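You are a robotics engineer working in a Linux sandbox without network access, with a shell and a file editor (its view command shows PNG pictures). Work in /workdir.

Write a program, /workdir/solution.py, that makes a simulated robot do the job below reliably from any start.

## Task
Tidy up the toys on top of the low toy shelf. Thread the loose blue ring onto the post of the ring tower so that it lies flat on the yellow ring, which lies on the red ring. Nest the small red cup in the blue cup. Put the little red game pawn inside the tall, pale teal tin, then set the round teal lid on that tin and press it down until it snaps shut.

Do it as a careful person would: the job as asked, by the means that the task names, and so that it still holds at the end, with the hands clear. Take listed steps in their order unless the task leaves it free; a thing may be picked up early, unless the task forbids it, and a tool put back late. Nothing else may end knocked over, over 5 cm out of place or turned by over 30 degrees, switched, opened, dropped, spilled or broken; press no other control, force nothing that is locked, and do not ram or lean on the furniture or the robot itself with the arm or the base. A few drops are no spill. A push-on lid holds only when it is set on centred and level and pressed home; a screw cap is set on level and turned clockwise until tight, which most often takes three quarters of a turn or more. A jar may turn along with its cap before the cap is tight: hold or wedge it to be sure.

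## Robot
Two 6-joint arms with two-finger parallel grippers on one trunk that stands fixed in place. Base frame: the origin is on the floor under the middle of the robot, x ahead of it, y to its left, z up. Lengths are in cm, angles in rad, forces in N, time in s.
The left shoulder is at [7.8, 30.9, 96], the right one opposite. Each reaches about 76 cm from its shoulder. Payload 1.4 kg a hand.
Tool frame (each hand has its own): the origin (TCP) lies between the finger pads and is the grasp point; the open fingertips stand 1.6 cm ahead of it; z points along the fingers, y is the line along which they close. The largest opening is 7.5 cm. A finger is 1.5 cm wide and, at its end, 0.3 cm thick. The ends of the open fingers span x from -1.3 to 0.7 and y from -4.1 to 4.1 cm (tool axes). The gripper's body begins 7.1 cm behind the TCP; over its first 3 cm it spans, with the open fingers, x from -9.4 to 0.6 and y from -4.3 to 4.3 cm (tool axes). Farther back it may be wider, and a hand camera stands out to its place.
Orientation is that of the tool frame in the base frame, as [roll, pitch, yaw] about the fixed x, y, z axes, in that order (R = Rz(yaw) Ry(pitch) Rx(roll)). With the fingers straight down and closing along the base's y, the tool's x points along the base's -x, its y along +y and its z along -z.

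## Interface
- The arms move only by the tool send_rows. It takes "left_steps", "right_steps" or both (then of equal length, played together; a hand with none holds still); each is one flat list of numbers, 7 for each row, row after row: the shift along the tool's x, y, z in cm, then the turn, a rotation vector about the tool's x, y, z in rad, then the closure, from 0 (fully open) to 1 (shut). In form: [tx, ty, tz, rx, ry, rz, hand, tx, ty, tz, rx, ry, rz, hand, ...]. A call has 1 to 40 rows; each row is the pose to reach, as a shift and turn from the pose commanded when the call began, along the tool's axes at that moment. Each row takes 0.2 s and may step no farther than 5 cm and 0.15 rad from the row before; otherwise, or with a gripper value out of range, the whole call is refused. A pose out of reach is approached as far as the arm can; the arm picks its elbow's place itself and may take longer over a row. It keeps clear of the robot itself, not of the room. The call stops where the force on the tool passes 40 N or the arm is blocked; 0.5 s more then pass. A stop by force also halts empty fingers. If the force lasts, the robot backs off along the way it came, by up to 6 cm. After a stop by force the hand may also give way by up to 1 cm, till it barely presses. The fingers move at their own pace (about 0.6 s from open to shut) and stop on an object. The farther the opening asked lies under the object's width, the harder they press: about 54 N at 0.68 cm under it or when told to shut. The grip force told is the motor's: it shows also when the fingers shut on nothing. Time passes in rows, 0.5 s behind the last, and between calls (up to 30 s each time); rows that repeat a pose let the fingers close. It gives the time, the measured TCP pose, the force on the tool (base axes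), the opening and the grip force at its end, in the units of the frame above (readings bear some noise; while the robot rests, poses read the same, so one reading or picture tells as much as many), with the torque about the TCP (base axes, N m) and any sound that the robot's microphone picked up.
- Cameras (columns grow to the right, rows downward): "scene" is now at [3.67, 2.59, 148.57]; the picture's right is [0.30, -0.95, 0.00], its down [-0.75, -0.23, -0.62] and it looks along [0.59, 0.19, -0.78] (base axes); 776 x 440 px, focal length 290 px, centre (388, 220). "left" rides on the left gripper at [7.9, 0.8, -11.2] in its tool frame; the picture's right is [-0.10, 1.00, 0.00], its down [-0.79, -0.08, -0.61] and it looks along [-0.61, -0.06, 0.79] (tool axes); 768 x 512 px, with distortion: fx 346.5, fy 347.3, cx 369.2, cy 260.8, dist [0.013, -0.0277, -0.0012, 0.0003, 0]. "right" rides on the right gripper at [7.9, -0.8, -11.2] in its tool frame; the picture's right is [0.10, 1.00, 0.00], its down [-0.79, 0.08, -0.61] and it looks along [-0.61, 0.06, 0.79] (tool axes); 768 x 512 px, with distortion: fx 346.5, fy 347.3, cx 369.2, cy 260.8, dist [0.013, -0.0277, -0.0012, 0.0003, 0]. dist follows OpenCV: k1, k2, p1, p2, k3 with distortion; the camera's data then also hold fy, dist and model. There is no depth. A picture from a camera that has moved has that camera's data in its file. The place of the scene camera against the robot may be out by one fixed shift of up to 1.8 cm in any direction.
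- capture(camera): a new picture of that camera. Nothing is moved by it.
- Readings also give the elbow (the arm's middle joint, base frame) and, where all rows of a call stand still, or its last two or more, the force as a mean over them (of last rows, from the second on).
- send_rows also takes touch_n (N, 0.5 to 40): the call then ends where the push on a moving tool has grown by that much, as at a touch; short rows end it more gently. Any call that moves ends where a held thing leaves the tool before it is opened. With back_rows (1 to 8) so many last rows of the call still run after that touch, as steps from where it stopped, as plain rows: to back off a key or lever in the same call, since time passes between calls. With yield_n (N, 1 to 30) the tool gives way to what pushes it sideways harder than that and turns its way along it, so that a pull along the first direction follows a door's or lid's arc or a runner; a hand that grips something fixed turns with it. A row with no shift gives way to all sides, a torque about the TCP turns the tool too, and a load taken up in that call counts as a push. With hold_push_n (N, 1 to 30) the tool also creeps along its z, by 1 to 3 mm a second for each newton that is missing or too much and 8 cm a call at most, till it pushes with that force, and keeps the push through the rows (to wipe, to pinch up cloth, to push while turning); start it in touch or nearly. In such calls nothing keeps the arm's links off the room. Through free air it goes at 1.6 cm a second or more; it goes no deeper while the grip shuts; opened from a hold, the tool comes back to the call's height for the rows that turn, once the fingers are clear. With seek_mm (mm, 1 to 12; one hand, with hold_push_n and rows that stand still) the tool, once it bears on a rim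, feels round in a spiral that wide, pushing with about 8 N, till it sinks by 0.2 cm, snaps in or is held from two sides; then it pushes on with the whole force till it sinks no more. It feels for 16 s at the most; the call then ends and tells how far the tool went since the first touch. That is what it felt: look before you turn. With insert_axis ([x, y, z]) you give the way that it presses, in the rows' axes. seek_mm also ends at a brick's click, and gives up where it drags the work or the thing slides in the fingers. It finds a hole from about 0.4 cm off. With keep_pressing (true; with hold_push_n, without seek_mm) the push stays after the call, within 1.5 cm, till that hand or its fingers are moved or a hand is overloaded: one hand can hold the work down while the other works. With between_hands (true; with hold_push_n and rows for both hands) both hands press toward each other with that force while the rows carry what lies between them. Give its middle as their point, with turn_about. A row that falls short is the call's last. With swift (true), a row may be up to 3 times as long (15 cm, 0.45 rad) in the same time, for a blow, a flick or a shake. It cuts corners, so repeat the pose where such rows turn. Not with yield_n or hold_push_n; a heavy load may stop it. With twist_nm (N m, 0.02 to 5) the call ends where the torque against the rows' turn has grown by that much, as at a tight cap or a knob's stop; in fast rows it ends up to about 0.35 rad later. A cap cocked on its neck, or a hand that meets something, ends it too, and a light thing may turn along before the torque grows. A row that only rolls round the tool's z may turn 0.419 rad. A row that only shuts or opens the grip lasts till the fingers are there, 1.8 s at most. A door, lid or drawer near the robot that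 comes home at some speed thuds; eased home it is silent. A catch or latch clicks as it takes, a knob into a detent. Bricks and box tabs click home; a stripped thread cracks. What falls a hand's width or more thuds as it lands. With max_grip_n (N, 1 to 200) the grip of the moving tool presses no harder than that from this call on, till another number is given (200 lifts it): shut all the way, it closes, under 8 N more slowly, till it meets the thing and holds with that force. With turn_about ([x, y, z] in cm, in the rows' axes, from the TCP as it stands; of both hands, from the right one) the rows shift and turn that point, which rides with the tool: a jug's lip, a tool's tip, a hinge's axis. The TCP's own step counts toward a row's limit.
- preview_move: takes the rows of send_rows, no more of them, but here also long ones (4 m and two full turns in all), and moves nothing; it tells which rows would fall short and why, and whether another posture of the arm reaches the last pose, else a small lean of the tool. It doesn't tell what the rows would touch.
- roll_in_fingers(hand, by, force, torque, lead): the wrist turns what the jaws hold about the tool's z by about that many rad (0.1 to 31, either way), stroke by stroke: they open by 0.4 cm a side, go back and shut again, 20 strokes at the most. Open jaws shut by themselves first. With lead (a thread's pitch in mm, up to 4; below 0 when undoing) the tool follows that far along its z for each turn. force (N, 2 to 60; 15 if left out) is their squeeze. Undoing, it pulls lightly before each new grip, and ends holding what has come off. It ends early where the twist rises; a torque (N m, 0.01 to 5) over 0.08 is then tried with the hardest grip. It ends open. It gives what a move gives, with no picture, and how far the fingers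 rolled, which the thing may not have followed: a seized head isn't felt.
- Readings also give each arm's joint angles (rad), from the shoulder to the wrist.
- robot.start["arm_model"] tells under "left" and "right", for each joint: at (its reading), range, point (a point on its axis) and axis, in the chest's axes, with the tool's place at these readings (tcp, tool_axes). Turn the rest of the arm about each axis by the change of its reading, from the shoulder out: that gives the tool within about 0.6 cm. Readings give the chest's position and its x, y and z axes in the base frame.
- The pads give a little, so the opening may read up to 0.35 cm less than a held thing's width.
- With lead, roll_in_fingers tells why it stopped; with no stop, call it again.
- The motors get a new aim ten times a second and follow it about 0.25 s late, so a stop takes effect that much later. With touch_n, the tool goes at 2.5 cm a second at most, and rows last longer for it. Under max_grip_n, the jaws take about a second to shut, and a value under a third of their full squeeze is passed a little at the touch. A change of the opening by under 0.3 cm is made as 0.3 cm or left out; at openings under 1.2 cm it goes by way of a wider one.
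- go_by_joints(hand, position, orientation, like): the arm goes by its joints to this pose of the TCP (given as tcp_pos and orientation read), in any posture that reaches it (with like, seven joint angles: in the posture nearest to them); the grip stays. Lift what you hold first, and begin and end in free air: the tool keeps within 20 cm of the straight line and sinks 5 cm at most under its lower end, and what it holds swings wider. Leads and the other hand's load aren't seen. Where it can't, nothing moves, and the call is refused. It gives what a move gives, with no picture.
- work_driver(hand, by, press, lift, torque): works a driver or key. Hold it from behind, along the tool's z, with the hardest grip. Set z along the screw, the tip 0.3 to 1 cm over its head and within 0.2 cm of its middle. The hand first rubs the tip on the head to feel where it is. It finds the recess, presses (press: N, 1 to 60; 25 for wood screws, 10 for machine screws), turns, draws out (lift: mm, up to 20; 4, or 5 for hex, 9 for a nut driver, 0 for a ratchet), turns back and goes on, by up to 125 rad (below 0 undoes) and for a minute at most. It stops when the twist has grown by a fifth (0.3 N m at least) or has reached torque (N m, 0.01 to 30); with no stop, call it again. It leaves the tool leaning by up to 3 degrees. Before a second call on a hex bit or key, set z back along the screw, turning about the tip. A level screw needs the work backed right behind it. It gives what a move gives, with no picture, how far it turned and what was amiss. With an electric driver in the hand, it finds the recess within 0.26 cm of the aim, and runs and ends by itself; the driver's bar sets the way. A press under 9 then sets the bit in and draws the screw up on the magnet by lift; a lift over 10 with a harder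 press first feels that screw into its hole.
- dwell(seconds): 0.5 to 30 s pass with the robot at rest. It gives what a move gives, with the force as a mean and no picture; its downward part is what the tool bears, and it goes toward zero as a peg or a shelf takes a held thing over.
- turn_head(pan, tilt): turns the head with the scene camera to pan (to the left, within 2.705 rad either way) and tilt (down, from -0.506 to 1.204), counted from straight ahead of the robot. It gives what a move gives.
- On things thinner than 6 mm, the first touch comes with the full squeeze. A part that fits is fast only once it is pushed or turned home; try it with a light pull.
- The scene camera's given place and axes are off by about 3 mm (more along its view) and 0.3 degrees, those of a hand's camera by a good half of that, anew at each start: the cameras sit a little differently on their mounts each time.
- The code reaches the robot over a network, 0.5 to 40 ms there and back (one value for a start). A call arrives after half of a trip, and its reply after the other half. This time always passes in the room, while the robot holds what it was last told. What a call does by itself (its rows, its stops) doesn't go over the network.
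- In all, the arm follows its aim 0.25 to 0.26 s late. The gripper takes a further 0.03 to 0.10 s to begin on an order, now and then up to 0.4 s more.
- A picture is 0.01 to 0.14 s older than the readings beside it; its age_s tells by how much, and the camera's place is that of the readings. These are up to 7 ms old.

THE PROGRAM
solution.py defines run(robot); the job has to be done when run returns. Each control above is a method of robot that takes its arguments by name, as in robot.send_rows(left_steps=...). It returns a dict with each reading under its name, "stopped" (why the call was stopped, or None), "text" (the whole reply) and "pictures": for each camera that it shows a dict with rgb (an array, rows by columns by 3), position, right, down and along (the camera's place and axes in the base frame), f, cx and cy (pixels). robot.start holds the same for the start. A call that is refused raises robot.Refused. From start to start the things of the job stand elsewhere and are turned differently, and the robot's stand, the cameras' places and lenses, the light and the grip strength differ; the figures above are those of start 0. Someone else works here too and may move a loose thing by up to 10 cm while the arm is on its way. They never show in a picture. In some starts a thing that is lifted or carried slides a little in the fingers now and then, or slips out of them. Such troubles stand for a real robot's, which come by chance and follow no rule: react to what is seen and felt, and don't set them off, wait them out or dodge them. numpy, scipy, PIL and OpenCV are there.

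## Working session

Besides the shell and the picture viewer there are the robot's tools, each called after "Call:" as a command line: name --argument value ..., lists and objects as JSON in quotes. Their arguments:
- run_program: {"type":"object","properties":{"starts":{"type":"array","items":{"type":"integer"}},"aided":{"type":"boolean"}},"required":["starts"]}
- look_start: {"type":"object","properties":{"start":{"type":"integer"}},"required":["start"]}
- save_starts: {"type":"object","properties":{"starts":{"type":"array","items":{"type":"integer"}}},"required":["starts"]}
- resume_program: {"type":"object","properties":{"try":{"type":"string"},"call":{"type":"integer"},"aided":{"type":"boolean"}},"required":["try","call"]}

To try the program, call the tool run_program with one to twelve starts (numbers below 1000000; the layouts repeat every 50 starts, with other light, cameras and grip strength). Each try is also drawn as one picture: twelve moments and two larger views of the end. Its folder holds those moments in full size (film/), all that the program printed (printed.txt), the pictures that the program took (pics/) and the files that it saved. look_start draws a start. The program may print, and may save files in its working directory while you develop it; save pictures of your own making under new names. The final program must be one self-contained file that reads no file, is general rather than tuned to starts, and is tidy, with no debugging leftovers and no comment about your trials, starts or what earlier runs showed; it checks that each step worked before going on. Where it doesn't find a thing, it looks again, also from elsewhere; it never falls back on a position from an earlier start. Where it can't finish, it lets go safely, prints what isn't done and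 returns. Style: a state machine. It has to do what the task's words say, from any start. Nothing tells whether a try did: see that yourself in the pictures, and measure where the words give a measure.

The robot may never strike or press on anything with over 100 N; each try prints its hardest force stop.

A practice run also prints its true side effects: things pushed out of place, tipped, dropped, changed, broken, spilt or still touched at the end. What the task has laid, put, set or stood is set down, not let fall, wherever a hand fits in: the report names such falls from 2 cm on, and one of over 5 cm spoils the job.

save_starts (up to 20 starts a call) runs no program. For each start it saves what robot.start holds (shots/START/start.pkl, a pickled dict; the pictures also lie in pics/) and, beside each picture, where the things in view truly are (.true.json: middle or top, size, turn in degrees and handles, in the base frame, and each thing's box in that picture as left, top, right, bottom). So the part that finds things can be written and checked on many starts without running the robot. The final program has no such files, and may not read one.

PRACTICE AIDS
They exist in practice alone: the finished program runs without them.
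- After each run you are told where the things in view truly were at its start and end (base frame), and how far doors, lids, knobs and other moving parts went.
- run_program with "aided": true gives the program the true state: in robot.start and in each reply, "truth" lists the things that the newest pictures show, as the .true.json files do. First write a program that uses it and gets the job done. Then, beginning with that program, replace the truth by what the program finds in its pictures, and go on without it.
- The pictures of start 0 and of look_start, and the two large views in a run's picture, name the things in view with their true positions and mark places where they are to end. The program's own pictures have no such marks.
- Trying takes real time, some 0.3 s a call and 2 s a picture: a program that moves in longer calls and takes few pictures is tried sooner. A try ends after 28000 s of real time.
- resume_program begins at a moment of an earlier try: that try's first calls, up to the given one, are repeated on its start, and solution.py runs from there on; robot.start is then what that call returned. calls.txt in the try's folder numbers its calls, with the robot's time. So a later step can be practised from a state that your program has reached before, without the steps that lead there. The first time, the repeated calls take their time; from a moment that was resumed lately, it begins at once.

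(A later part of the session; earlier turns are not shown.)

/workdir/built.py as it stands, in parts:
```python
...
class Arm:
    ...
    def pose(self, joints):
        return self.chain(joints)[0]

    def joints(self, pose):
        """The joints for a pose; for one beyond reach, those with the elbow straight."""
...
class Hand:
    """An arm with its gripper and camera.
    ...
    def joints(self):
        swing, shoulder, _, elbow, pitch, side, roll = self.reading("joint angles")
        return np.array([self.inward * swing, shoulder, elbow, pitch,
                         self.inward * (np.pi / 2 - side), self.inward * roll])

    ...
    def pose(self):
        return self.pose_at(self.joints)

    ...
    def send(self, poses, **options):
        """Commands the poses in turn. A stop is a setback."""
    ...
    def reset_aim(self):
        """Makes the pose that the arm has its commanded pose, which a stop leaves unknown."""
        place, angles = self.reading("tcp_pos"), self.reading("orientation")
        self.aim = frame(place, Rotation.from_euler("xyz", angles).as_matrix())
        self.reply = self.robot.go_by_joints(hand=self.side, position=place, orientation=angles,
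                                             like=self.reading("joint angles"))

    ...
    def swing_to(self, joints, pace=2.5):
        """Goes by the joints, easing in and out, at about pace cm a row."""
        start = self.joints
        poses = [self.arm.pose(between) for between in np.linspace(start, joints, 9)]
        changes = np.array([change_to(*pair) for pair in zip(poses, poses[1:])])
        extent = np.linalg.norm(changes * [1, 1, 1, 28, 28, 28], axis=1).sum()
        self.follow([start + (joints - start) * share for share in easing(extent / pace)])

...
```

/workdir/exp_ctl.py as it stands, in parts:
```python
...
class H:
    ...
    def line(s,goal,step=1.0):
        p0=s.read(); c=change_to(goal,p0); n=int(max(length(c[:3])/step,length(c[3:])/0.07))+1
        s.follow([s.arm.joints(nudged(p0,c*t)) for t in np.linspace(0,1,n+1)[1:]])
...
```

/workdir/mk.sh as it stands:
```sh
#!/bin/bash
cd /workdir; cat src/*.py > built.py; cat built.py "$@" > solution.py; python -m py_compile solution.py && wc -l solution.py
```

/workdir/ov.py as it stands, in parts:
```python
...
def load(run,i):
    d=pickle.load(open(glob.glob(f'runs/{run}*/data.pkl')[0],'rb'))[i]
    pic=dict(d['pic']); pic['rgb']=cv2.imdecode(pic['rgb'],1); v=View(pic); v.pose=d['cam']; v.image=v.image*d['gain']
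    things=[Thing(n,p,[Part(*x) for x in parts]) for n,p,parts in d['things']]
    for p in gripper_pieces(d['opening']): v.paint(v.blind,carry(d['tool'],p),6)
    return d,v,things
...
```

```bash
cd /workdir; cat > e6.py <<'E'

def run(robot):
    import pickle
    h=Hand(robot,'right'); h.reset_aim(); log=[]
    def step(aim,rows=1):
        a0=h.arm.joints(h.aim)
        h.send([h.arm.pose(a) for a in np.linspace(a0,aim,rows+1)[1:]]+[h.arm.pose(aim)]); log.append((aim.copy(),h.joints))
    for q in ([0.45,0.75,1.2,0.5,0,0],[0.3,0.35,1.9,0.3,0.1,0.1]):
        q=np.array(q); h.swing_to(q); aim=h.arm.joints(h.aim); log.append((aim.copy(),h.joints))
        for d,n in ((0.002,10),(-0.002,26),(0.002,26),(-0.006,10),(0.006,10)):
            for i in range(n): aim=aim+d*np.array([.5,1,-1,1,.6,.6]); step(aim)
        for d in (-0.06,0.06,-0.06,0.06,-0.1,0.1,-0.04,0.04):
            aim=aim+d*np.array([.5,1,-1,1,.6,.6]); step(aim,4)
    pickle.dump(log,open('log.pkl','wb'))
E
./mk.sh e6.py
```

```text
1299 solution.py
```

Call:
run_program --starts '[3,17]'

```text
start 3: the program ran to its end; ended at 181 s after 183 calls; force stops 0; side effects: none; picture: runs/011_start3/film.png
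truly, at the start (base frame, cm): tower ring middle [45.7, 18.8, 70.9], turned -92.0 degrees; tower ring middle [55.8, 22.0, 74.3], turned -180.0 degrees; stacking cup middle [63.8, 6.1, 72.0], turned 57.0 degrees; stacking cup top [49.5, -9.9, 70.5], turned -129.0 degrees; game pawn middle [40.8, -9.5, 72.1], turned 77.0 degrees; tea caddy middle [61.3, -5.1, 76.4], turned -87.0 degrees; stacking cup middle [49.5, -9.9, 72.1], turned -129.0 degrees; tower ring middle [55.8, 22.0, 72.5], turned -180.0 degrees; ring tower middle [55.8, 22.0, 76.0], turned -180.0 degrees
truly, at the end (base frame, cm): tower ring middle [45.7, 18.8, 70.9], turned -92.0 degrees; tower ring middle [55.8, 22.0, 74.3], turned -180.0 degrees; stacking cup middle [63.8, 6.1, 72.0], turned 57.0 degrees; stacking cup top [49.5, -9.9, 70.5], turned -129.0 degrees; game pawn middle [40.8, -9.5, 72.1], turned 77.0 degrees; tea caddy middle [61.3, -5.1, 76.4], turned -87.0 degrees; stacking cup middle [49.5, -9.9, 72.1], turned -129.0 degrees; tea caddy lid middle [58.8, -22.0, 71.7], turned -180.0 degrees; tower ring middle [55.8, 22.0, 72.5], turned -180.0 degrees; ring tower middle [55.8, 22.0, 76.0], turned -180.0 degrees; green paint bottle middle [42.4, -16.7, 45.3], turned -91.0 degrees; yellow paint bottle middle [47.3, -9.4, 45.3], turned -91.0 degrees; white paint bottle middle [47.3, -24.0, 45.3], turned -88.0 degrees

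start 17: the program ran to its end; ended at 182 s after 183 calls; force stops 0; side effects: none; picture: runs/011_start17/film.png
truly, at the start (base frame, cm): tower ring middle [42.6, 11.9, 70.9], turned 165.0 degrees; tower ring middle [56.1, 27.0, 74.3], turned 180.0 degrees; stacking cup middle [56.9, 13.5, 72.0], turned 13.0 degrees; stacking cup top [44.1, -1.3, 70.5], turned -16.0 degrees; game pawn middle [41.6, -15.4, 72.1], turned -39.0 degrees; tea caddy middle [62.7, -0.4, 76.4], turned 3.0 degrees; stacking cup middle [44.1, -1.3, 72.1], turned -16.0 degrees; leafy plant middle [50.3, 59.8, 85.2], turned 180.0 degrees
truly, at the end (base frame, cm): tower ring middle [42.6, 11.9, 70.9], turned 165.0 degrees; tower ring middle [56.1, 27.0, 74.3], turned 180.0 degrees; stacking cup middle [56.9, 13.5, 72.0], turned 13.0 degrees; stacking cup top [44.1, -1.3, 70.5], turned -16.0 degrees; game pawn middle [41.6, -15.4, 72.1], turned -39.0 degrees; tea caddy middle [62.7, -0.4, 76.4], turned 3.0 degrees; tea caddy lid middle [59.1, -17.0, 71.7], turned 180.0 degrees; stacking cup middle [44.1, -1.3, 72.1], turned -16.0 degrees; leafy plant middle [50.3, 59.8, 85.2], turned 180.0 degrees; white paint bottle middle [47.3, -19.1, 45.3], turned -88.0 degrees; green paint bottle middle [42.4, -11.8, 45.3], turned -91.0 degrees; yellow paint bottle middle [47.3, -4.5, 45.3], turned -91.0 degrees
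```

```bash
cd /workdir; cat > an11.py <<'E'
import pickle,numpy as np,cv2
try:
    import matplotlib; print('mpl')
except Exception as e: print(e)
W,H=900,230; rows=[]
for j in (0,1,2,3):
    ims=[]
    for s in (3,17):
        log=pickle.load(open(f'runs/011_start{s}/log.pkl','rb')); A=np.array([l[0] for l in log])[:,j]*1000; Q=np.array([l[1] for l in log])[:,j]*1000
        im=np.full((H,W,3),255,np.uint8); sc=3.5
        for y in range(-30,31,10): cv2.line(im,(0,int(H/2-y*sc)),(W,int(H/2-y*sc)),(0,0,0) if y==0 else (215,215,215))
        dq=np.diff(Q,prepend=Q[0])
        for i in range(len(A)):
            x=int(5+i*4.9); cv2.circle(im,(x,int(H/2-(A[i]-Q[i])*sc)),2,(255,0,0),-1); cv2.line(im,(x,H//2),(x,int(H/2-np.clip(dq[i],-30,30)*sc)),(0,0,255),2)
        cv2.putText(im,f'start {s} joint {j}: blue lag, red step (grid 10 mrad)',(5,14),0,.5,(0,0,0)); ims.append(im)
    rows.append(np.hstack(ims))
cv2.imwrite('v/a.png',np.vstack(rows))
E
python an11.py
```

```text
No module named 'matplotlib'
```

View /workdir/v/a.png

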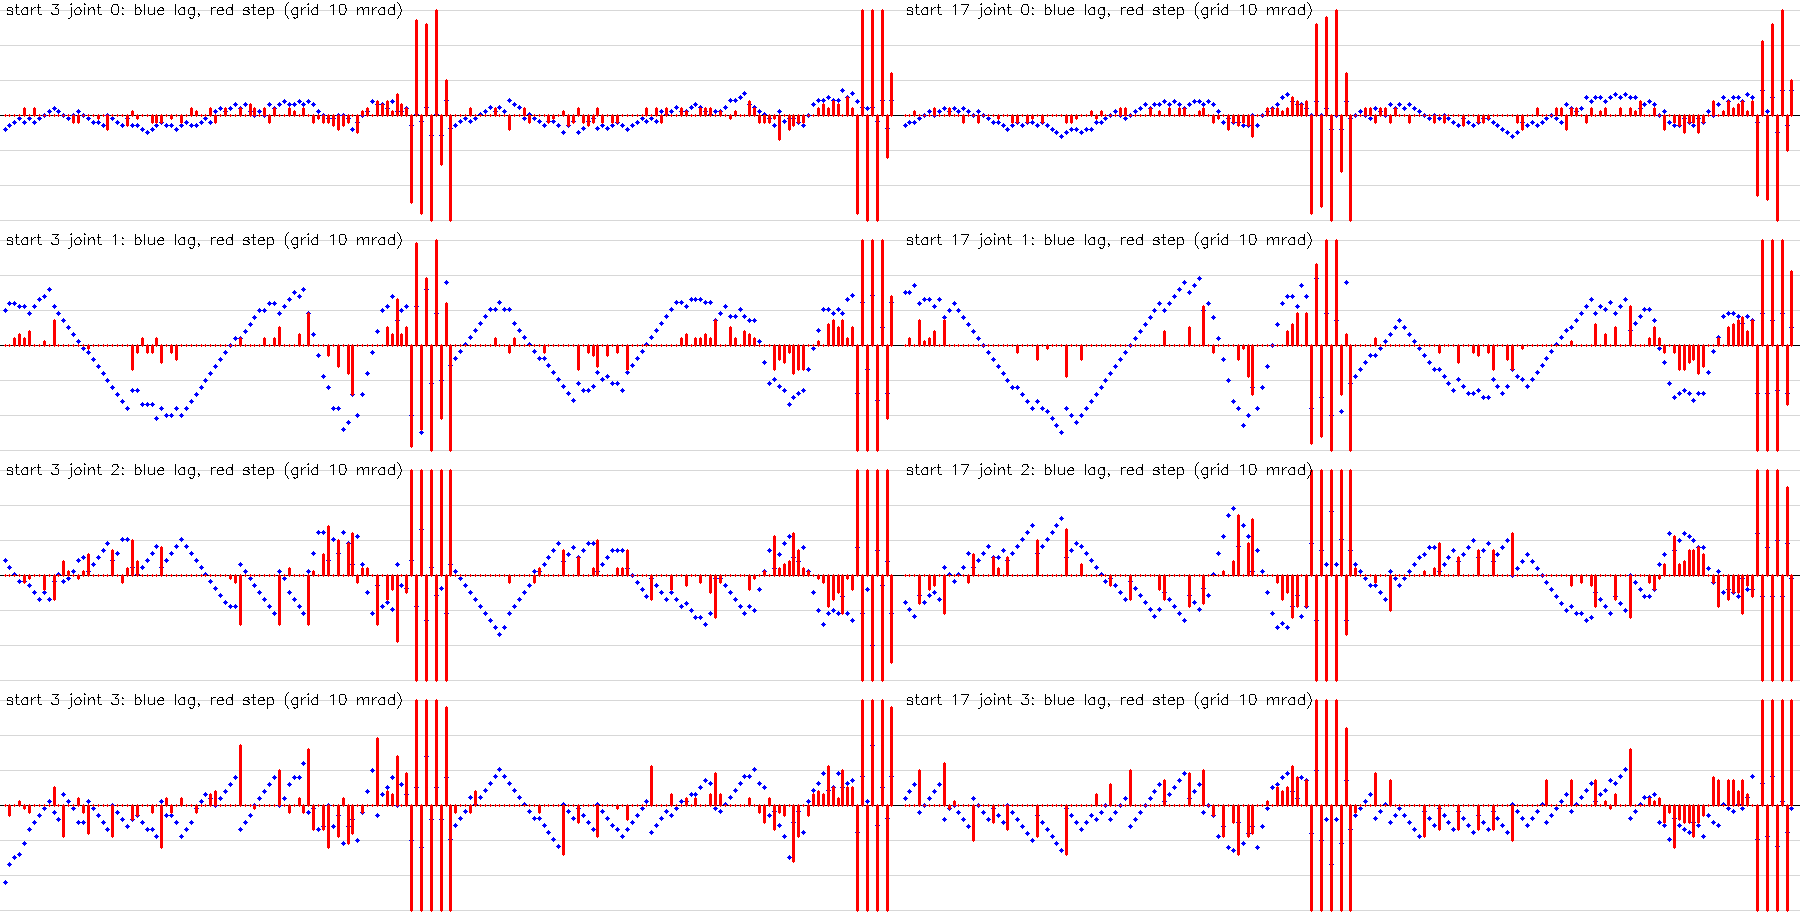

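```bash
cd /workdir; ls; wc -l src/*.py; cat mk.sh; cat src/a_base.py src/b_shapes.py
```

```text
__pycache__
an10.py
an11.py
an3.py
an4.py
an5.py
an6.py
an7.py
an7.txt
an8.py
an9.py
built.py
cal1.py
cal2.py
cal3.py
cal4.py
carve.py
dev.py
e1.py
e2.py
e3.py
e4.py
e5.py
e6.py
err007.pkl
exp_ctl.py
hooks.py
kin.py
lib0.py
mk.sh
mont.py
ov.py
pics
runs
shots
solution.py
src
start0
t_draw.py
t_find.py
t_mount.py
t_plan.py
tab.py
tmp.pkl
v
vox.pkl
   77 src/a_base.py
   83 src/b_shapes.py
  244 src/c_vision.py
  103 src/d_shelf.py
  114 src/e_hand_shape.py
  186 src/f_hand.py
  207 src/g_plan.py
  271 src/h_tidier.py
 1285 total
#!/bin/bash
cd /workdir; cat src/*.py > built.py; cat built.py "$@" > solution.py; python -m py_compile solution.py && wc -l solution.py
"""Tidies the toy shelf: ring on the tower, cup in cup, pawn in the tin, lid on the tin.

Lengths are in cm, angles in rad, poses are 4 x 4 matrices in the base frame.
"""
from collections import Counter
from dataclasses import dataclass, replace
from enum import Enum, auto
from functools import cache

import cv2
import numpy as np
from scipy.linalg import block_diag
from scipy.spatial.transform import Rotation

UP = np.array([0.0, 0.0, 1.0])
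SHELF_TOP = 70.0


# ----------------------------------------------------------------------------- geometry

def turn(vector):
    return cv2.Rodrigues(np.asarray(vector, float))[0]


def turn_vector(matrix):
    return Rotation.from_matrix(matrix).as_rotvec()


def frame(place, axes=None):
    pose = np.eye(4)
    pose[:3, 3] = place
    if axes is not None:
        pose[:3, :3] = axes
    return pose


def inverse(pose):
    axes = pose[:3, :3].T
    return frame(-axes @ pose[:3, 3], axes)


def carry(pose, points):
    return np.asarray(points) @ pose[:3, :3].T + pose[:3, 3]


def shifted(pose, shift):
    return frame(pose[:3, 3] + shift, pose[:3, :3])


def nudged(pose, change):
    """The pose shifted by change[:3] and turned about its origin by change[3:]."""
    return frame(pose[:3, 3] + change[:3], turn(change[3:]) @ pose[:3, :3])


def change_to(goal, pose):
    """The change that nudges the pose to the goal."""
    return np.r_[goal[:3, 3] - pose[:3, 3], turn_vector(goal[:3, :3] @ pose[:3, :3].T)]


def length(vector):
    return float(np.linalg.norm(vector))


def turn_onto(start, end):
    """The least turn that takes one unit vector onto another."""
    axis = np.cross(start, end)
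    return turn(axis * np.arctan2(length(axis), start @ end) / (length(axis) + 1e-12))


def spread(aside, up, lean, about):
    """The covariance of a pose that is in doubt by these amounts."""
    return np.diag(np.array([aside, aside, up, lean, lean, about]) ** 2)


def box_corners(xs, ys, zs):
    return np.array([(x, y, z) for x in xs for y in ys for z in zs], float)


# ----------------------------------------------------------------------------- the toys

@dataclass
class Part:
    """A convex solid of revolution, given by (radius, height) pairs, or a flat opening."""
    look: str
    profile: list

    def __post_init__(self):
        self.radii, self.heights = np.array(self.profile, float).T
        self.is_opening = len(self.profile) == 1
        angles = np.linspace(0, 2 * np.pi, 48, endpoint=False)
        self.points = np.vstack([np.c_[r * np.cos(angles), r * np.sin(angles), np.full(48, z)]
                                 for r, z in self.profile])


SHAPES = {
    "ring": [Part("blue", [(2.9, 0), (3.2, 0.35), (3.2, 1.45), (2.9, 1.8)]),
             Part("dark", [(1.25, 1.8)])],
    "tower": [Part("yellow", [(3.6, 3.4), (3.9, 3.75), (3.9, 4.85), (3.6, 5.2)]),
              Part("red", [(4.3, 1.6), (4.55, 1.95), (4.55, 3.05), (4.3, 3.4)]),
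              Part("plain", [(0.92, 5.2), (0.92, 12.0)]),
              Part(None, [(5.5, 0), (5.5, 1.6)])],
    "red cup": [Part("red", [(2.03, 0), (2.38, 1.0), (2.54, 4.0)])],
    "blue cup": [Part("blue", [(2.33, 0), (2.82, 1.3), (2.95, 4.2)])],
    "pawn": [Part("red", [(1.27, 0), (1.27, 0.45), (0.46, 1.3)]),
             Part("red", [(0.45, 1.3), (0.36, 2.9)]),
             Part("red", [(0.4, 2.9), (0.7, 3.45), (0.28, 4.3)])],
    "tin": [Part("dark", [(4.85, 12.8)]),
            Part("teal", [(5.0, 0), (5.0, 12.8)])],
    "lid": [Part("teal", [(5.17, 0), (5.17, 0.92)]),
            Part("teal", [(1.0, 2.6), (1.23, 2.8), (1.23, 3.15), (0.95, 3.35)]),
            Part(None, [(0.6, 0.9), (0.6, 2.6)])],
    "plant": [Part(None, [(10.0, 0), (18.0, 12.0), (18.0, 32.0)])],
}
TOYS = ("tower", "tin", "lid", "blue cup", "ring", "red cup", "pawn")


@dataclass
class Thing:
    """A toy. Its frame lies in the middle of its foot, with z along its axis."""
    name: str
    pose: np.ndarray
    parts: list = None

    def __post_init__(self):
        self.parts = self.parts or SHAPES[self.name]

    @property
    def place(self):
        return self.pose[:3, 3]

    @property
    def axis(self):
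        return self.pose[:3, 2]

    @property
    def radius(self):
        return max(part.radii.max() for part in self.parts)

    @property
    def height(self):
        return max(part.heights.max() for part in self.parts)

    @property
    def points(self):
        return carry(self.pose, np.vstack([part.points[::4] for part in self.parts]))

    def distance(self, points):
        """About how far the points lie outside the thing, taken as solid."""
        local = carry(inverse(self.pose), points)
        out, up = np.hypot(local[..., 0], local[..., 1]), local[..., 2]
        nearest = np.inf
        for part in self.parts:
            if not part.is_opening:
                aside = out - np.interp(up, part.heights, part.radii)
                beyond = np.maximum(part.heights[0] - up, up - part.heights[-1])
                gap = np.where((aside > 0) & (beyond > 0), np.hypot(aside, beyond),
                               np.maximum(aside, beyond))
                nearest = np.minimum(nearest, gap)
        return nearest
```

```bash
cd /workdir; cat src/c_vision.py src/d_shelf.py
```

```text
# ----------------------------------------------------------------------------- pictures

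LEAST_CONTRAST = {"red": 0.2, "blue": 0.25, "yellow": 0.2, "teal": 0.045, "dark": 0.45, "plain": 0.16}


def likeness(look, colours):
    """How much the colours have of a look, largely regardless of the light's strength."""
    red, green, blue = colours[..., 0], colours[..., 1], colours[..., 2]
    if look == "red":
        return (red - green) / (red + green + 12)
    if look == "blue":
        return (blue - red) / (blue + red + 12)
    if look == "teal":
        return np.minimum((green - red) / (green + red + 20), 0.12)
    if look == "yellow":
        return (green - blue) / (green + blue + 40) - 2 * np.maximum(likeness("red", colours) - 0.17, 0)
    return -np.log(red + green + blue + 30)


class View:
    """A picture with its camera. blind marks the pixels that the robot itself covers."""

    def __init__(self, picture):
        axes = np.column_stack([picture["right"], picture["down"], picture["along"]])
        self.pose = frame(picture["position"], Rotation.from_matrix(axes).as_matrix())
        self.focal = np.array([picture["f"], picture.get("fy", picture["f"])])
        self.centre = np.array([picture["cx"], picture["cy"]])
        self.distortion = np.array(picture.get("dist", np.zeros(5)), float)
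        self.image = np.asarray(picture["rgb"], np.float32)[..., :3]
        self.blind = np.zeros(self.image.shape[:2], np.uint8)

    def project(self, points):
        local = carry(inverse(self.pose), points)
        x, y = (local[..., :2] / np.maximum(local[..., 2:], 0.5)).T
        k1, k2, p1, p2, k3 = self.distortion
        square = np.minimum(x * x + y * y, 2.2)
        gain = 1 + square * (k1 + square * (k2 + square * k3))
        bent = np.array([x * gain + 2 * p1 * x * y + p2 * (square + 2 * x * x),
                         y * gain + 2 * p2 * x * y + p1 * (square + 2 * y * y)])
        return bent.T * self.focal + self.centre

    def depth(self, points):
        return (points - self.pose[:3, 3]) @ self.pose[:3, 2]

    def on_level(self, pixels, height):
        """Where the rays through the pixels meet the level plane of that height."""
        flat = (np.asarray(pixels, float).reshape(-1, 1, 2) - self.centre) / self.focal
        flat = cv2.undistortPoints(flat, np.eye(3), self.distortion).reshape(-1, 2)
        rays = np.c_[flat, np.ones(len(flat))] @ self.pose[:3, :3].T
        return self.pose[:3, 3] + rays * (height - self.pose[2, 3]) / rays[:, 2:]

    def colours(self, pixels):
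        pixels = pixels.astype(np.float32)
        return cv2.remap(self.image, pixels[..., 0], pixels[..., 1], cv2.INTER_LINEAR,
                         borderMode=cv2.BORDER_REPLICATE)

    def shows(self, pixels):
        rows, columns = self.blind.shape
        x, y = np.round(pixels).astype(int).T
        inside = (x > 3) & (x < columns - 4) & (y > 3) & (y < rows - 4)
        return (inside & (self.blind[np.clip(y, 0, rows - 1), np.clip(x, 0, columns - 1)] == 0)).T

    def paint(self, mask, points, margin=0, value=1):
        """Fills the convex hull of the points in the mask."""
        points = points[self.depth(points) > 1]
        if len(points) > 2:
            hull = cv2.convexHull(np.round(self.project(points) * 8).astype(np.int32))
            cv2.fillConvexPoly(mask, hull, value, shift=3)
            if margin:
                cv2.polylines(mask, [hull], True, value, 2 * margin, shift=3)


def hidden(eye, points, things):
    """Which of the points have one of the things between them and the eye."""
    covered = np.zeros(len(points), bool)
    reach = np.linalg.norm(points - eye, axis=1)
    rays = (points - eye) / reach[:, None]
    for thing in things:
        middle = thing.place + thing.axis * thing.height / 2 - eye
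        along = rays @ middle
        chord = thing.radius ** 2 + thing.height ** 2 / 4 - (middle @ middle - along ** 2)
        half = np.sqrt(np.maximum(chord, 0))
        first, last = along - half, np.minimum(along + half, reach - 0.1)
        near = np.flatnonzero((chord > 0) & (last > first))
        if len(near):
            steps = np.linspace(first[near], last[near], 24).T
            covered[near] |= (thing.distance(eye + rays[near, None] * steps[..., None]) < -0.05).any(axis=1)
    return covered


def outline(view, thing, part):
    """Points along the part's outline in the picture, and the outward normals there."""
    points = carry(thing.pose, part.points)
    eye = carry(inverse(thing.pose), view.pose[:3, 3])
    if view.depth(points).min() < 1 or (part.is_opening and eye[2] < part.heights[0] + 2):
        return np.zeros((0, 3)), np.zeros((0, 2))
    pixels = view.project(points)
    order = cv2.convexHull(pixels.astype(np.float32), returnPoints=False).ravel()
    order = np.r_[order, order[0]]
    sides = np.diff(pixels[order], axis=0)
    spans = np.linalg.norm(sides, axis=1) + 1e-9
    walked = np.r_[0, np.cumsum(spans)]
    stops = np.linspace(0, walked[-1], int(np.clip(walked[-1] / 4, 16, 100)), endpoint=False) + 0.01
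    side = np.searchsorted(walked, stops) - 1
    share = ((stops - walked[side]) / spans[side])[:, None]
    normals = np.c_[sides[side, 1], -sides[side, 0]] / spans[side, None]
    return points[order[side]] * (1 - share) + points[order[side + 1]] * share, normals


def find_edges(view, look, pixels, normals, reach):
    """How far along each normal the edge of that look lies (px), nan where there is none."""
    offsets = np.arange(-reach - 4, reach + 5)
    lines = pixels[:, None] + normals[:, None] * offsets[:, None]
    across = normals[:, None, ::-1] * [1, -1]
    colours = sum(view.colours(lines + across * k) for k in (-1, 0, 1)) / 3
    inner = (colours[:, 1:-7] + colours[:, 2:-6]) / 2
    outer = (colours[:, 6:-2] + colours[:, 7:-1]) / 2
    if look == "plain":
        contrast = np.linalg.norm(np.log((inner + 15) / (outer + 15)), axis=2)
    else:
        contrast = likeness(look, inner) - likeness(look, outer)
    sharpness = np.linalg.norm(colours[:, 5:-3] - colours[:, 3:-5], axis=2)
    sharpness /= np.linalg.norm(inner - outer, axis=2) + 5
    merit = contrast * np.minimum(sharpness, 1) * (1 - 0.4 * (offsets[4:-4] / reach) ** 2)
    best = np.argmax(np.where(view.shows(lines[:, 4:-4]), merit, -1), axis=1)
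    each = np.arange(len(pixels))
    step = inner[each, best] - outer[each, best]
    window = colours[each[:, None], best[:, None] + np.arange(2, 7)] - outer[each, best][:, None]
    filled = np.einsum("nkc,nc->nk", window, step) / ((step ** 2).sum(axis=1)[:, None] + 1e-6)
    found = offsets[best + 4] + np.clip(filled, 0, 1).sum(axis=1) - 2.5
    good = (contrast[each, best] > LEAST_CONTRAST[look]) & (best > 0) & (best < 2 * reach)
    return np.where(good, found, np.nan)


def backdrop(view, part, things):
    """A mask of where other parts of the same colour show, against which the part has no edge."""
    mask = np.zeros_like(view.blind)
    for thing in sorted(things, key=lambda thing: -view.depth(thing.place)):
        alike = [other for other in thing.parts if other is not part and other.look == part.look]
        for other in alike:
            view.paint(mask, carry(thing.pose, other.points))
        for other in thing.parts:
            if alike and other.is_opening:
                view.paint(mask, carry(thing.pose, other.points), value=0)
    return mask


def measure(view, thing, things, reach):
    """The thing's visible outline points, their normals, and the offsets to the edges found."""
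    found = [(np.zeros((0, 3)), np.zeros((0, 2)), np.zeros(0))]
    for part in thing.parts:
        if part.look is None or (part.look == "plain" and reach > 5):
            continue
        points, normals = outline(view, thing, part)
        pixels = view.project(points)
        keep = view.shows(pixels)
        keep[keep] = ~hidden(view.pose[:3, 3], points[keep], things)
        if not part.is_opening and keep.any():
            x, y = np.round(pixels[keep] + 2 * normals[keep]).astype(int).T
            keep[keep] = backdrop(view, part, things)[y, x] == 0
        if keep.any():
            found.append((points[keep], normals[keep],
                          find_edges(view, part.look, pixels[keep], normals[keep], reach)))
    return [np.concatenate(column) for column in zip(*found)]


@dataclass
class Match:
    """How many outline points of a thing should show, and how many lie on an edge."""
    expected: int = 0
    confirmed: float = 0.0

    @property
    def share(self):
        return self.confirmed / max(self.expected, 1)


@dataclass
class Fit:
    """The matches by name, the change of the camera's pose, and the doubt left about that."""
    matches: dict
    change: np.ndarray
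    doubt: np.ndarray

    @property
    def confirmed(self):
        return sum(match.confirmed for match in self.matches.values())


def pixel_slopes(view, points, normals):
    """How fast each point's pixel moves along its normal as the point moves in space."""
    local = carry(inverse(view.pose), points)
    along = normals * view.focal / local[:, 2:]
    return np.c_[along, -(along * local[:, :2]).sum(axis=1) / local[:, 2]] @ view.pose[:3, :3].T


def robust_step(rows, misses, prior, total, reach):
    """One least-squares step that passes over stray edges, and the information behind it."""
    step = np.zeros(len(prior))
    for scale in np.geomspace(reach, max(reach / 6, 0.7), 5):
        weights = 1 / (1 + ((misses - rows @ step) / scale) ** 2) ** 2 / max(scale, 1.2) ** 2
        information = (rows.T * weights) @ rows + prior
        step = np.linalg.solve(information, rows.T @ (weights * misses) - prior @ total)
    return step, information


def fit_view(view, things, doubts, reaches, camera_doubt=None, pivot=(0, 0, 0), held=None):
    """Moves the camera and the things till their outlines lie on the picture's edges.

    doubts gives for each thing to be fitted the covariance of its pose, and camera_doubt that
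    of the camera, which turns about the pivot. The held thing rides with the camera.
    """
    fitted = [thing for thing in things if thing.name in doubts]
    camera_doubt = 1e-10 * np.eye(6) if camera_doubt is None else camera_doubt
    prior = np.linalg.inv(block_diag(camera_doubt, *[doubts[thing.name] for thing in fitted]))
    total, pivot, matches = np.zeros(len(prior)), frame(pivot), {}
    for reach in reaches:
        rows, misses, owners, slack = [np.zeros((0, len(prior)))], [np.zeros(0)], [], []
        for k, thing in enumerate(fitted):
            points, normals, offsets = measure(view, thing, things, reach)
            matches[thing.name] = Match(len(points))
            seen = np.isfinite(offsets)
            points, slopes = points[seen], pixel_slopes(view, points[seen], normals[seen])
            row = np.zeros((len(points), len(prior)))
            row[:, 6 * k + 6:6 * k + 12] = np.c_[slopes, np.cross(points - thing.place, slopes)]
            if thing is not held:
                row[:, :6] = -np.c_[slopes, np.cross(points - pivot[:3, 3], slopes)]
            rows.append(row)
            misses.append(offsets[seen])
            owners += [thing.name] * len(points)
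            slack.extend(np.hypot(0.8, 0.07 * np.linalg.norm(slopes, axis=1)))
        rows, misses = np.vstack(rows), np.concatenate(misses)
        step, information = robust_step(rows, misses, prior, total, reach)
        for name, miss in zip(owners, (misses - rows @ step) / slack):
            matches[name].confirmed += np.exp(-miss ** 2 / 2)
        total += step
        for k, thing in enumerate(fitted):
            thing.pose = nudged(thing.pose, step[6 * k + 6:6 * k + 12])
        motion = nudged(pivot, step[:6]) @ inverse(pivot)
        view.pose, pivot = motion @ view.pose, frame(carry(motion, pivot[:3, 3]))
        if held is not None:
            held.pose = motion @ held.pose
    return Fit(matches, total[:6], np.linalg.inv(information)[:6, :6])


# ----------------------------------------------------------------------------- the shelf

SHELF_DEPTH = 31.0
WOOD = np.array([1.19, 1.0, 0.6])
ON_SHELF = spread(1.5, 0.01, 0.001, 0.001)


def level_grid(xs, ys):
    return np.stack(np.broadcast_arrays(xs[:, None], ys[None], SHELF_TOP), axis=-1)


class Shelf:
    """The shelf's top, which reaches from front to the wall at back, and the things on it."""

    def __init__(self, view):
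        xs = np.arange(45, 95, 0.5)
        colours = view.colours(view.project(level_grid(xs, np.arange(-25.0, 30.0))))
        greyness = np.median(likeness("blue", colours), axis=1)
        self.back = xs[1:-1][np.argmax(greyness[2:] - greyness[:-2])]
        self.front = self.back - SHELF_DEPTH
        self.things = {}
        self.shapes = dict(SHAPES)
        self.gains = {}

    def balance(self, view, camera):
        """Takes the camera's colour cast out of the view, as judged by the shelf's wood."""
        if camera not in self.gains:
            grid = level_grid(np.arange(self.front + 5, self.back - 5), np.arange(-25.0, 30.0))
            pixels = view.project(grid.reshape(-1, 3))
            wood = np.median(view.colours(pixels[None])[0][view.shows(pixels)], axis=0)
            self.gains[camera] = np.clip(WOOD * wood[1] / wood, 0.7, 1.4).astype(np.float32)
        view.image = view.image * self.gains[camera]

    def find_plant(self, view):
        """Marks the room that the pot plant's leaves take."""
        red, green, blue = np.moveaxis(view.image, 2, 0)
        leaves = ((green > 1.08 * red) & (green > 1.5 * blue) & (green > 25)).astype(np.uint8)
        count, labels, stats, _ = cv2.connectedComponentsWithStats(cv2.dilate(leaves, np.ones((9, 9))))
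        for label in sorted(range(1, count), key=lambda label: -stats[label, cv2.CC_STAT_AREA]):
            points = view.on_level(np.argwhere((labels == label) & (leaves > 0))[:, ::-1], SHELF_TOP + 22)
            x, y = np.median(points[:, 0]), np.percentile(points[:, 1], 1) + 16
            if len(points) > 400 and self.front < x < self.back:
                self.things["plant"] = Thing("plant", frame([x, y, SHELF_TOP]))
                return

    def join(self, name, target):
        """Makes a toy that has been put away a part of the one that bears it."""
        thing, bearer = self.things.pop(name), self.things[target]
        rise = thing.place[2] - bearer.place[2]
        added = [Part(part.look, [(radius, height + rise) for radius, height in part.profile])
                 for part in thing.parts if not part.is_opening]
        bearer.parts = self.shapes[target] = bearer.parts + added

    def likely_places(self, view, thing, count):
        """The places where a patch of the thing's colour and size stands out most."""
        part = thing.parts[0]
        grid = level_grid(np.arange(self.front - 1, self.back, 0.7), np.arange(-50, 45, 0.7))
        places = grid.reshape(-1, 3)
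        for other in self.things.values():
            if other.name != "plant":
                places = places[other.distance(places + 0.3 * UP) > 0.6 * part.radii.min()]
        low, high = (0, thing.height) if thing.name == "pawn" else part.heights[[0, -1]]
        middles = places + UP * (low + high) / 2
        rays = middles - view.pose[:3, 3]
        rays /= np.linalg.norm(rays, axis=1)[:, None]
        steep, flat = -rays[:, 2:], np.linalg.norm(rays[:, :2], axis=1)[:, None] + 1e-6
        right = np.cross(rays, UP) / flat
        up = np.cross(right, rays) * (part.radii.max() * steep + (high - low) / 2 * flat)
        angles = np.linspace(0, 2 * np.pi, 10, endpoint=False)[:, None]
        rim = right[:, None] * part.radii.max() * np.cos(angles) + up[:, None] * np.sin(angles)
        inner, outer = (view.project(middles[:, None] + size * rim) for size in (0.55, 1.4))
        contrast = likeness(part.look, view.colours(inner)) - likeness(part.look, view.colours(outer))
        merit = (contrast * view.shows(inner)).mean(axis=1)
        found = []
        while len(found) < count and merit.max() > 0.3 * LEAST_CONTRAST[part.look]:
            found.append(places[np.argmax(merit)])
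            merit[np.linalg.norm(places - found[-1], axis=1) < part.radii.max() + 1] = 0
        return found

    def candidates(self, view, name):
        """Things of that name that fit the view, each with the weight of its evidence."""
        for place in self.likely_places(view, Thing(name, np.eye(4), self.shapes[name]), 4):
            thing = Thing(name, frame(place), self.shapes[name])
            scale = view.focal[0] / view.depth(place)
            reaches = [max(3, round(scale * reach)) for reach in (1.6, 1.0, 0.6, 0.3, 0, 0)]
            match = fit_view(view, [thing, *self.things.values()], {name: ON_SHELF}, reaches).matches[name]
            if match.share > 0.5 and match.confirmed > 9:
                yield 2 * match.confirmed - match.expected, thing

    def search(self, view, names):
        """Finds those things in the view, the surest first."""
        for name in names:
            self.things.pop(name, None)
        for _ in range(2):
            found = [candidate for name in names if name not in self.things
                     for candidate in self.candidates(view, name)]
            for _, thing in sorted(found, key=lambda candidate: -candidate[0]):
                foot = thing.place + 0.3 * UP
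                room = min((other.distance(foot) for other in self.things.values()), default=np.inf)
                if thing.name not in self.things and room > 0.5 * thing.radius:
                    self.things[thing.name] = thing
```

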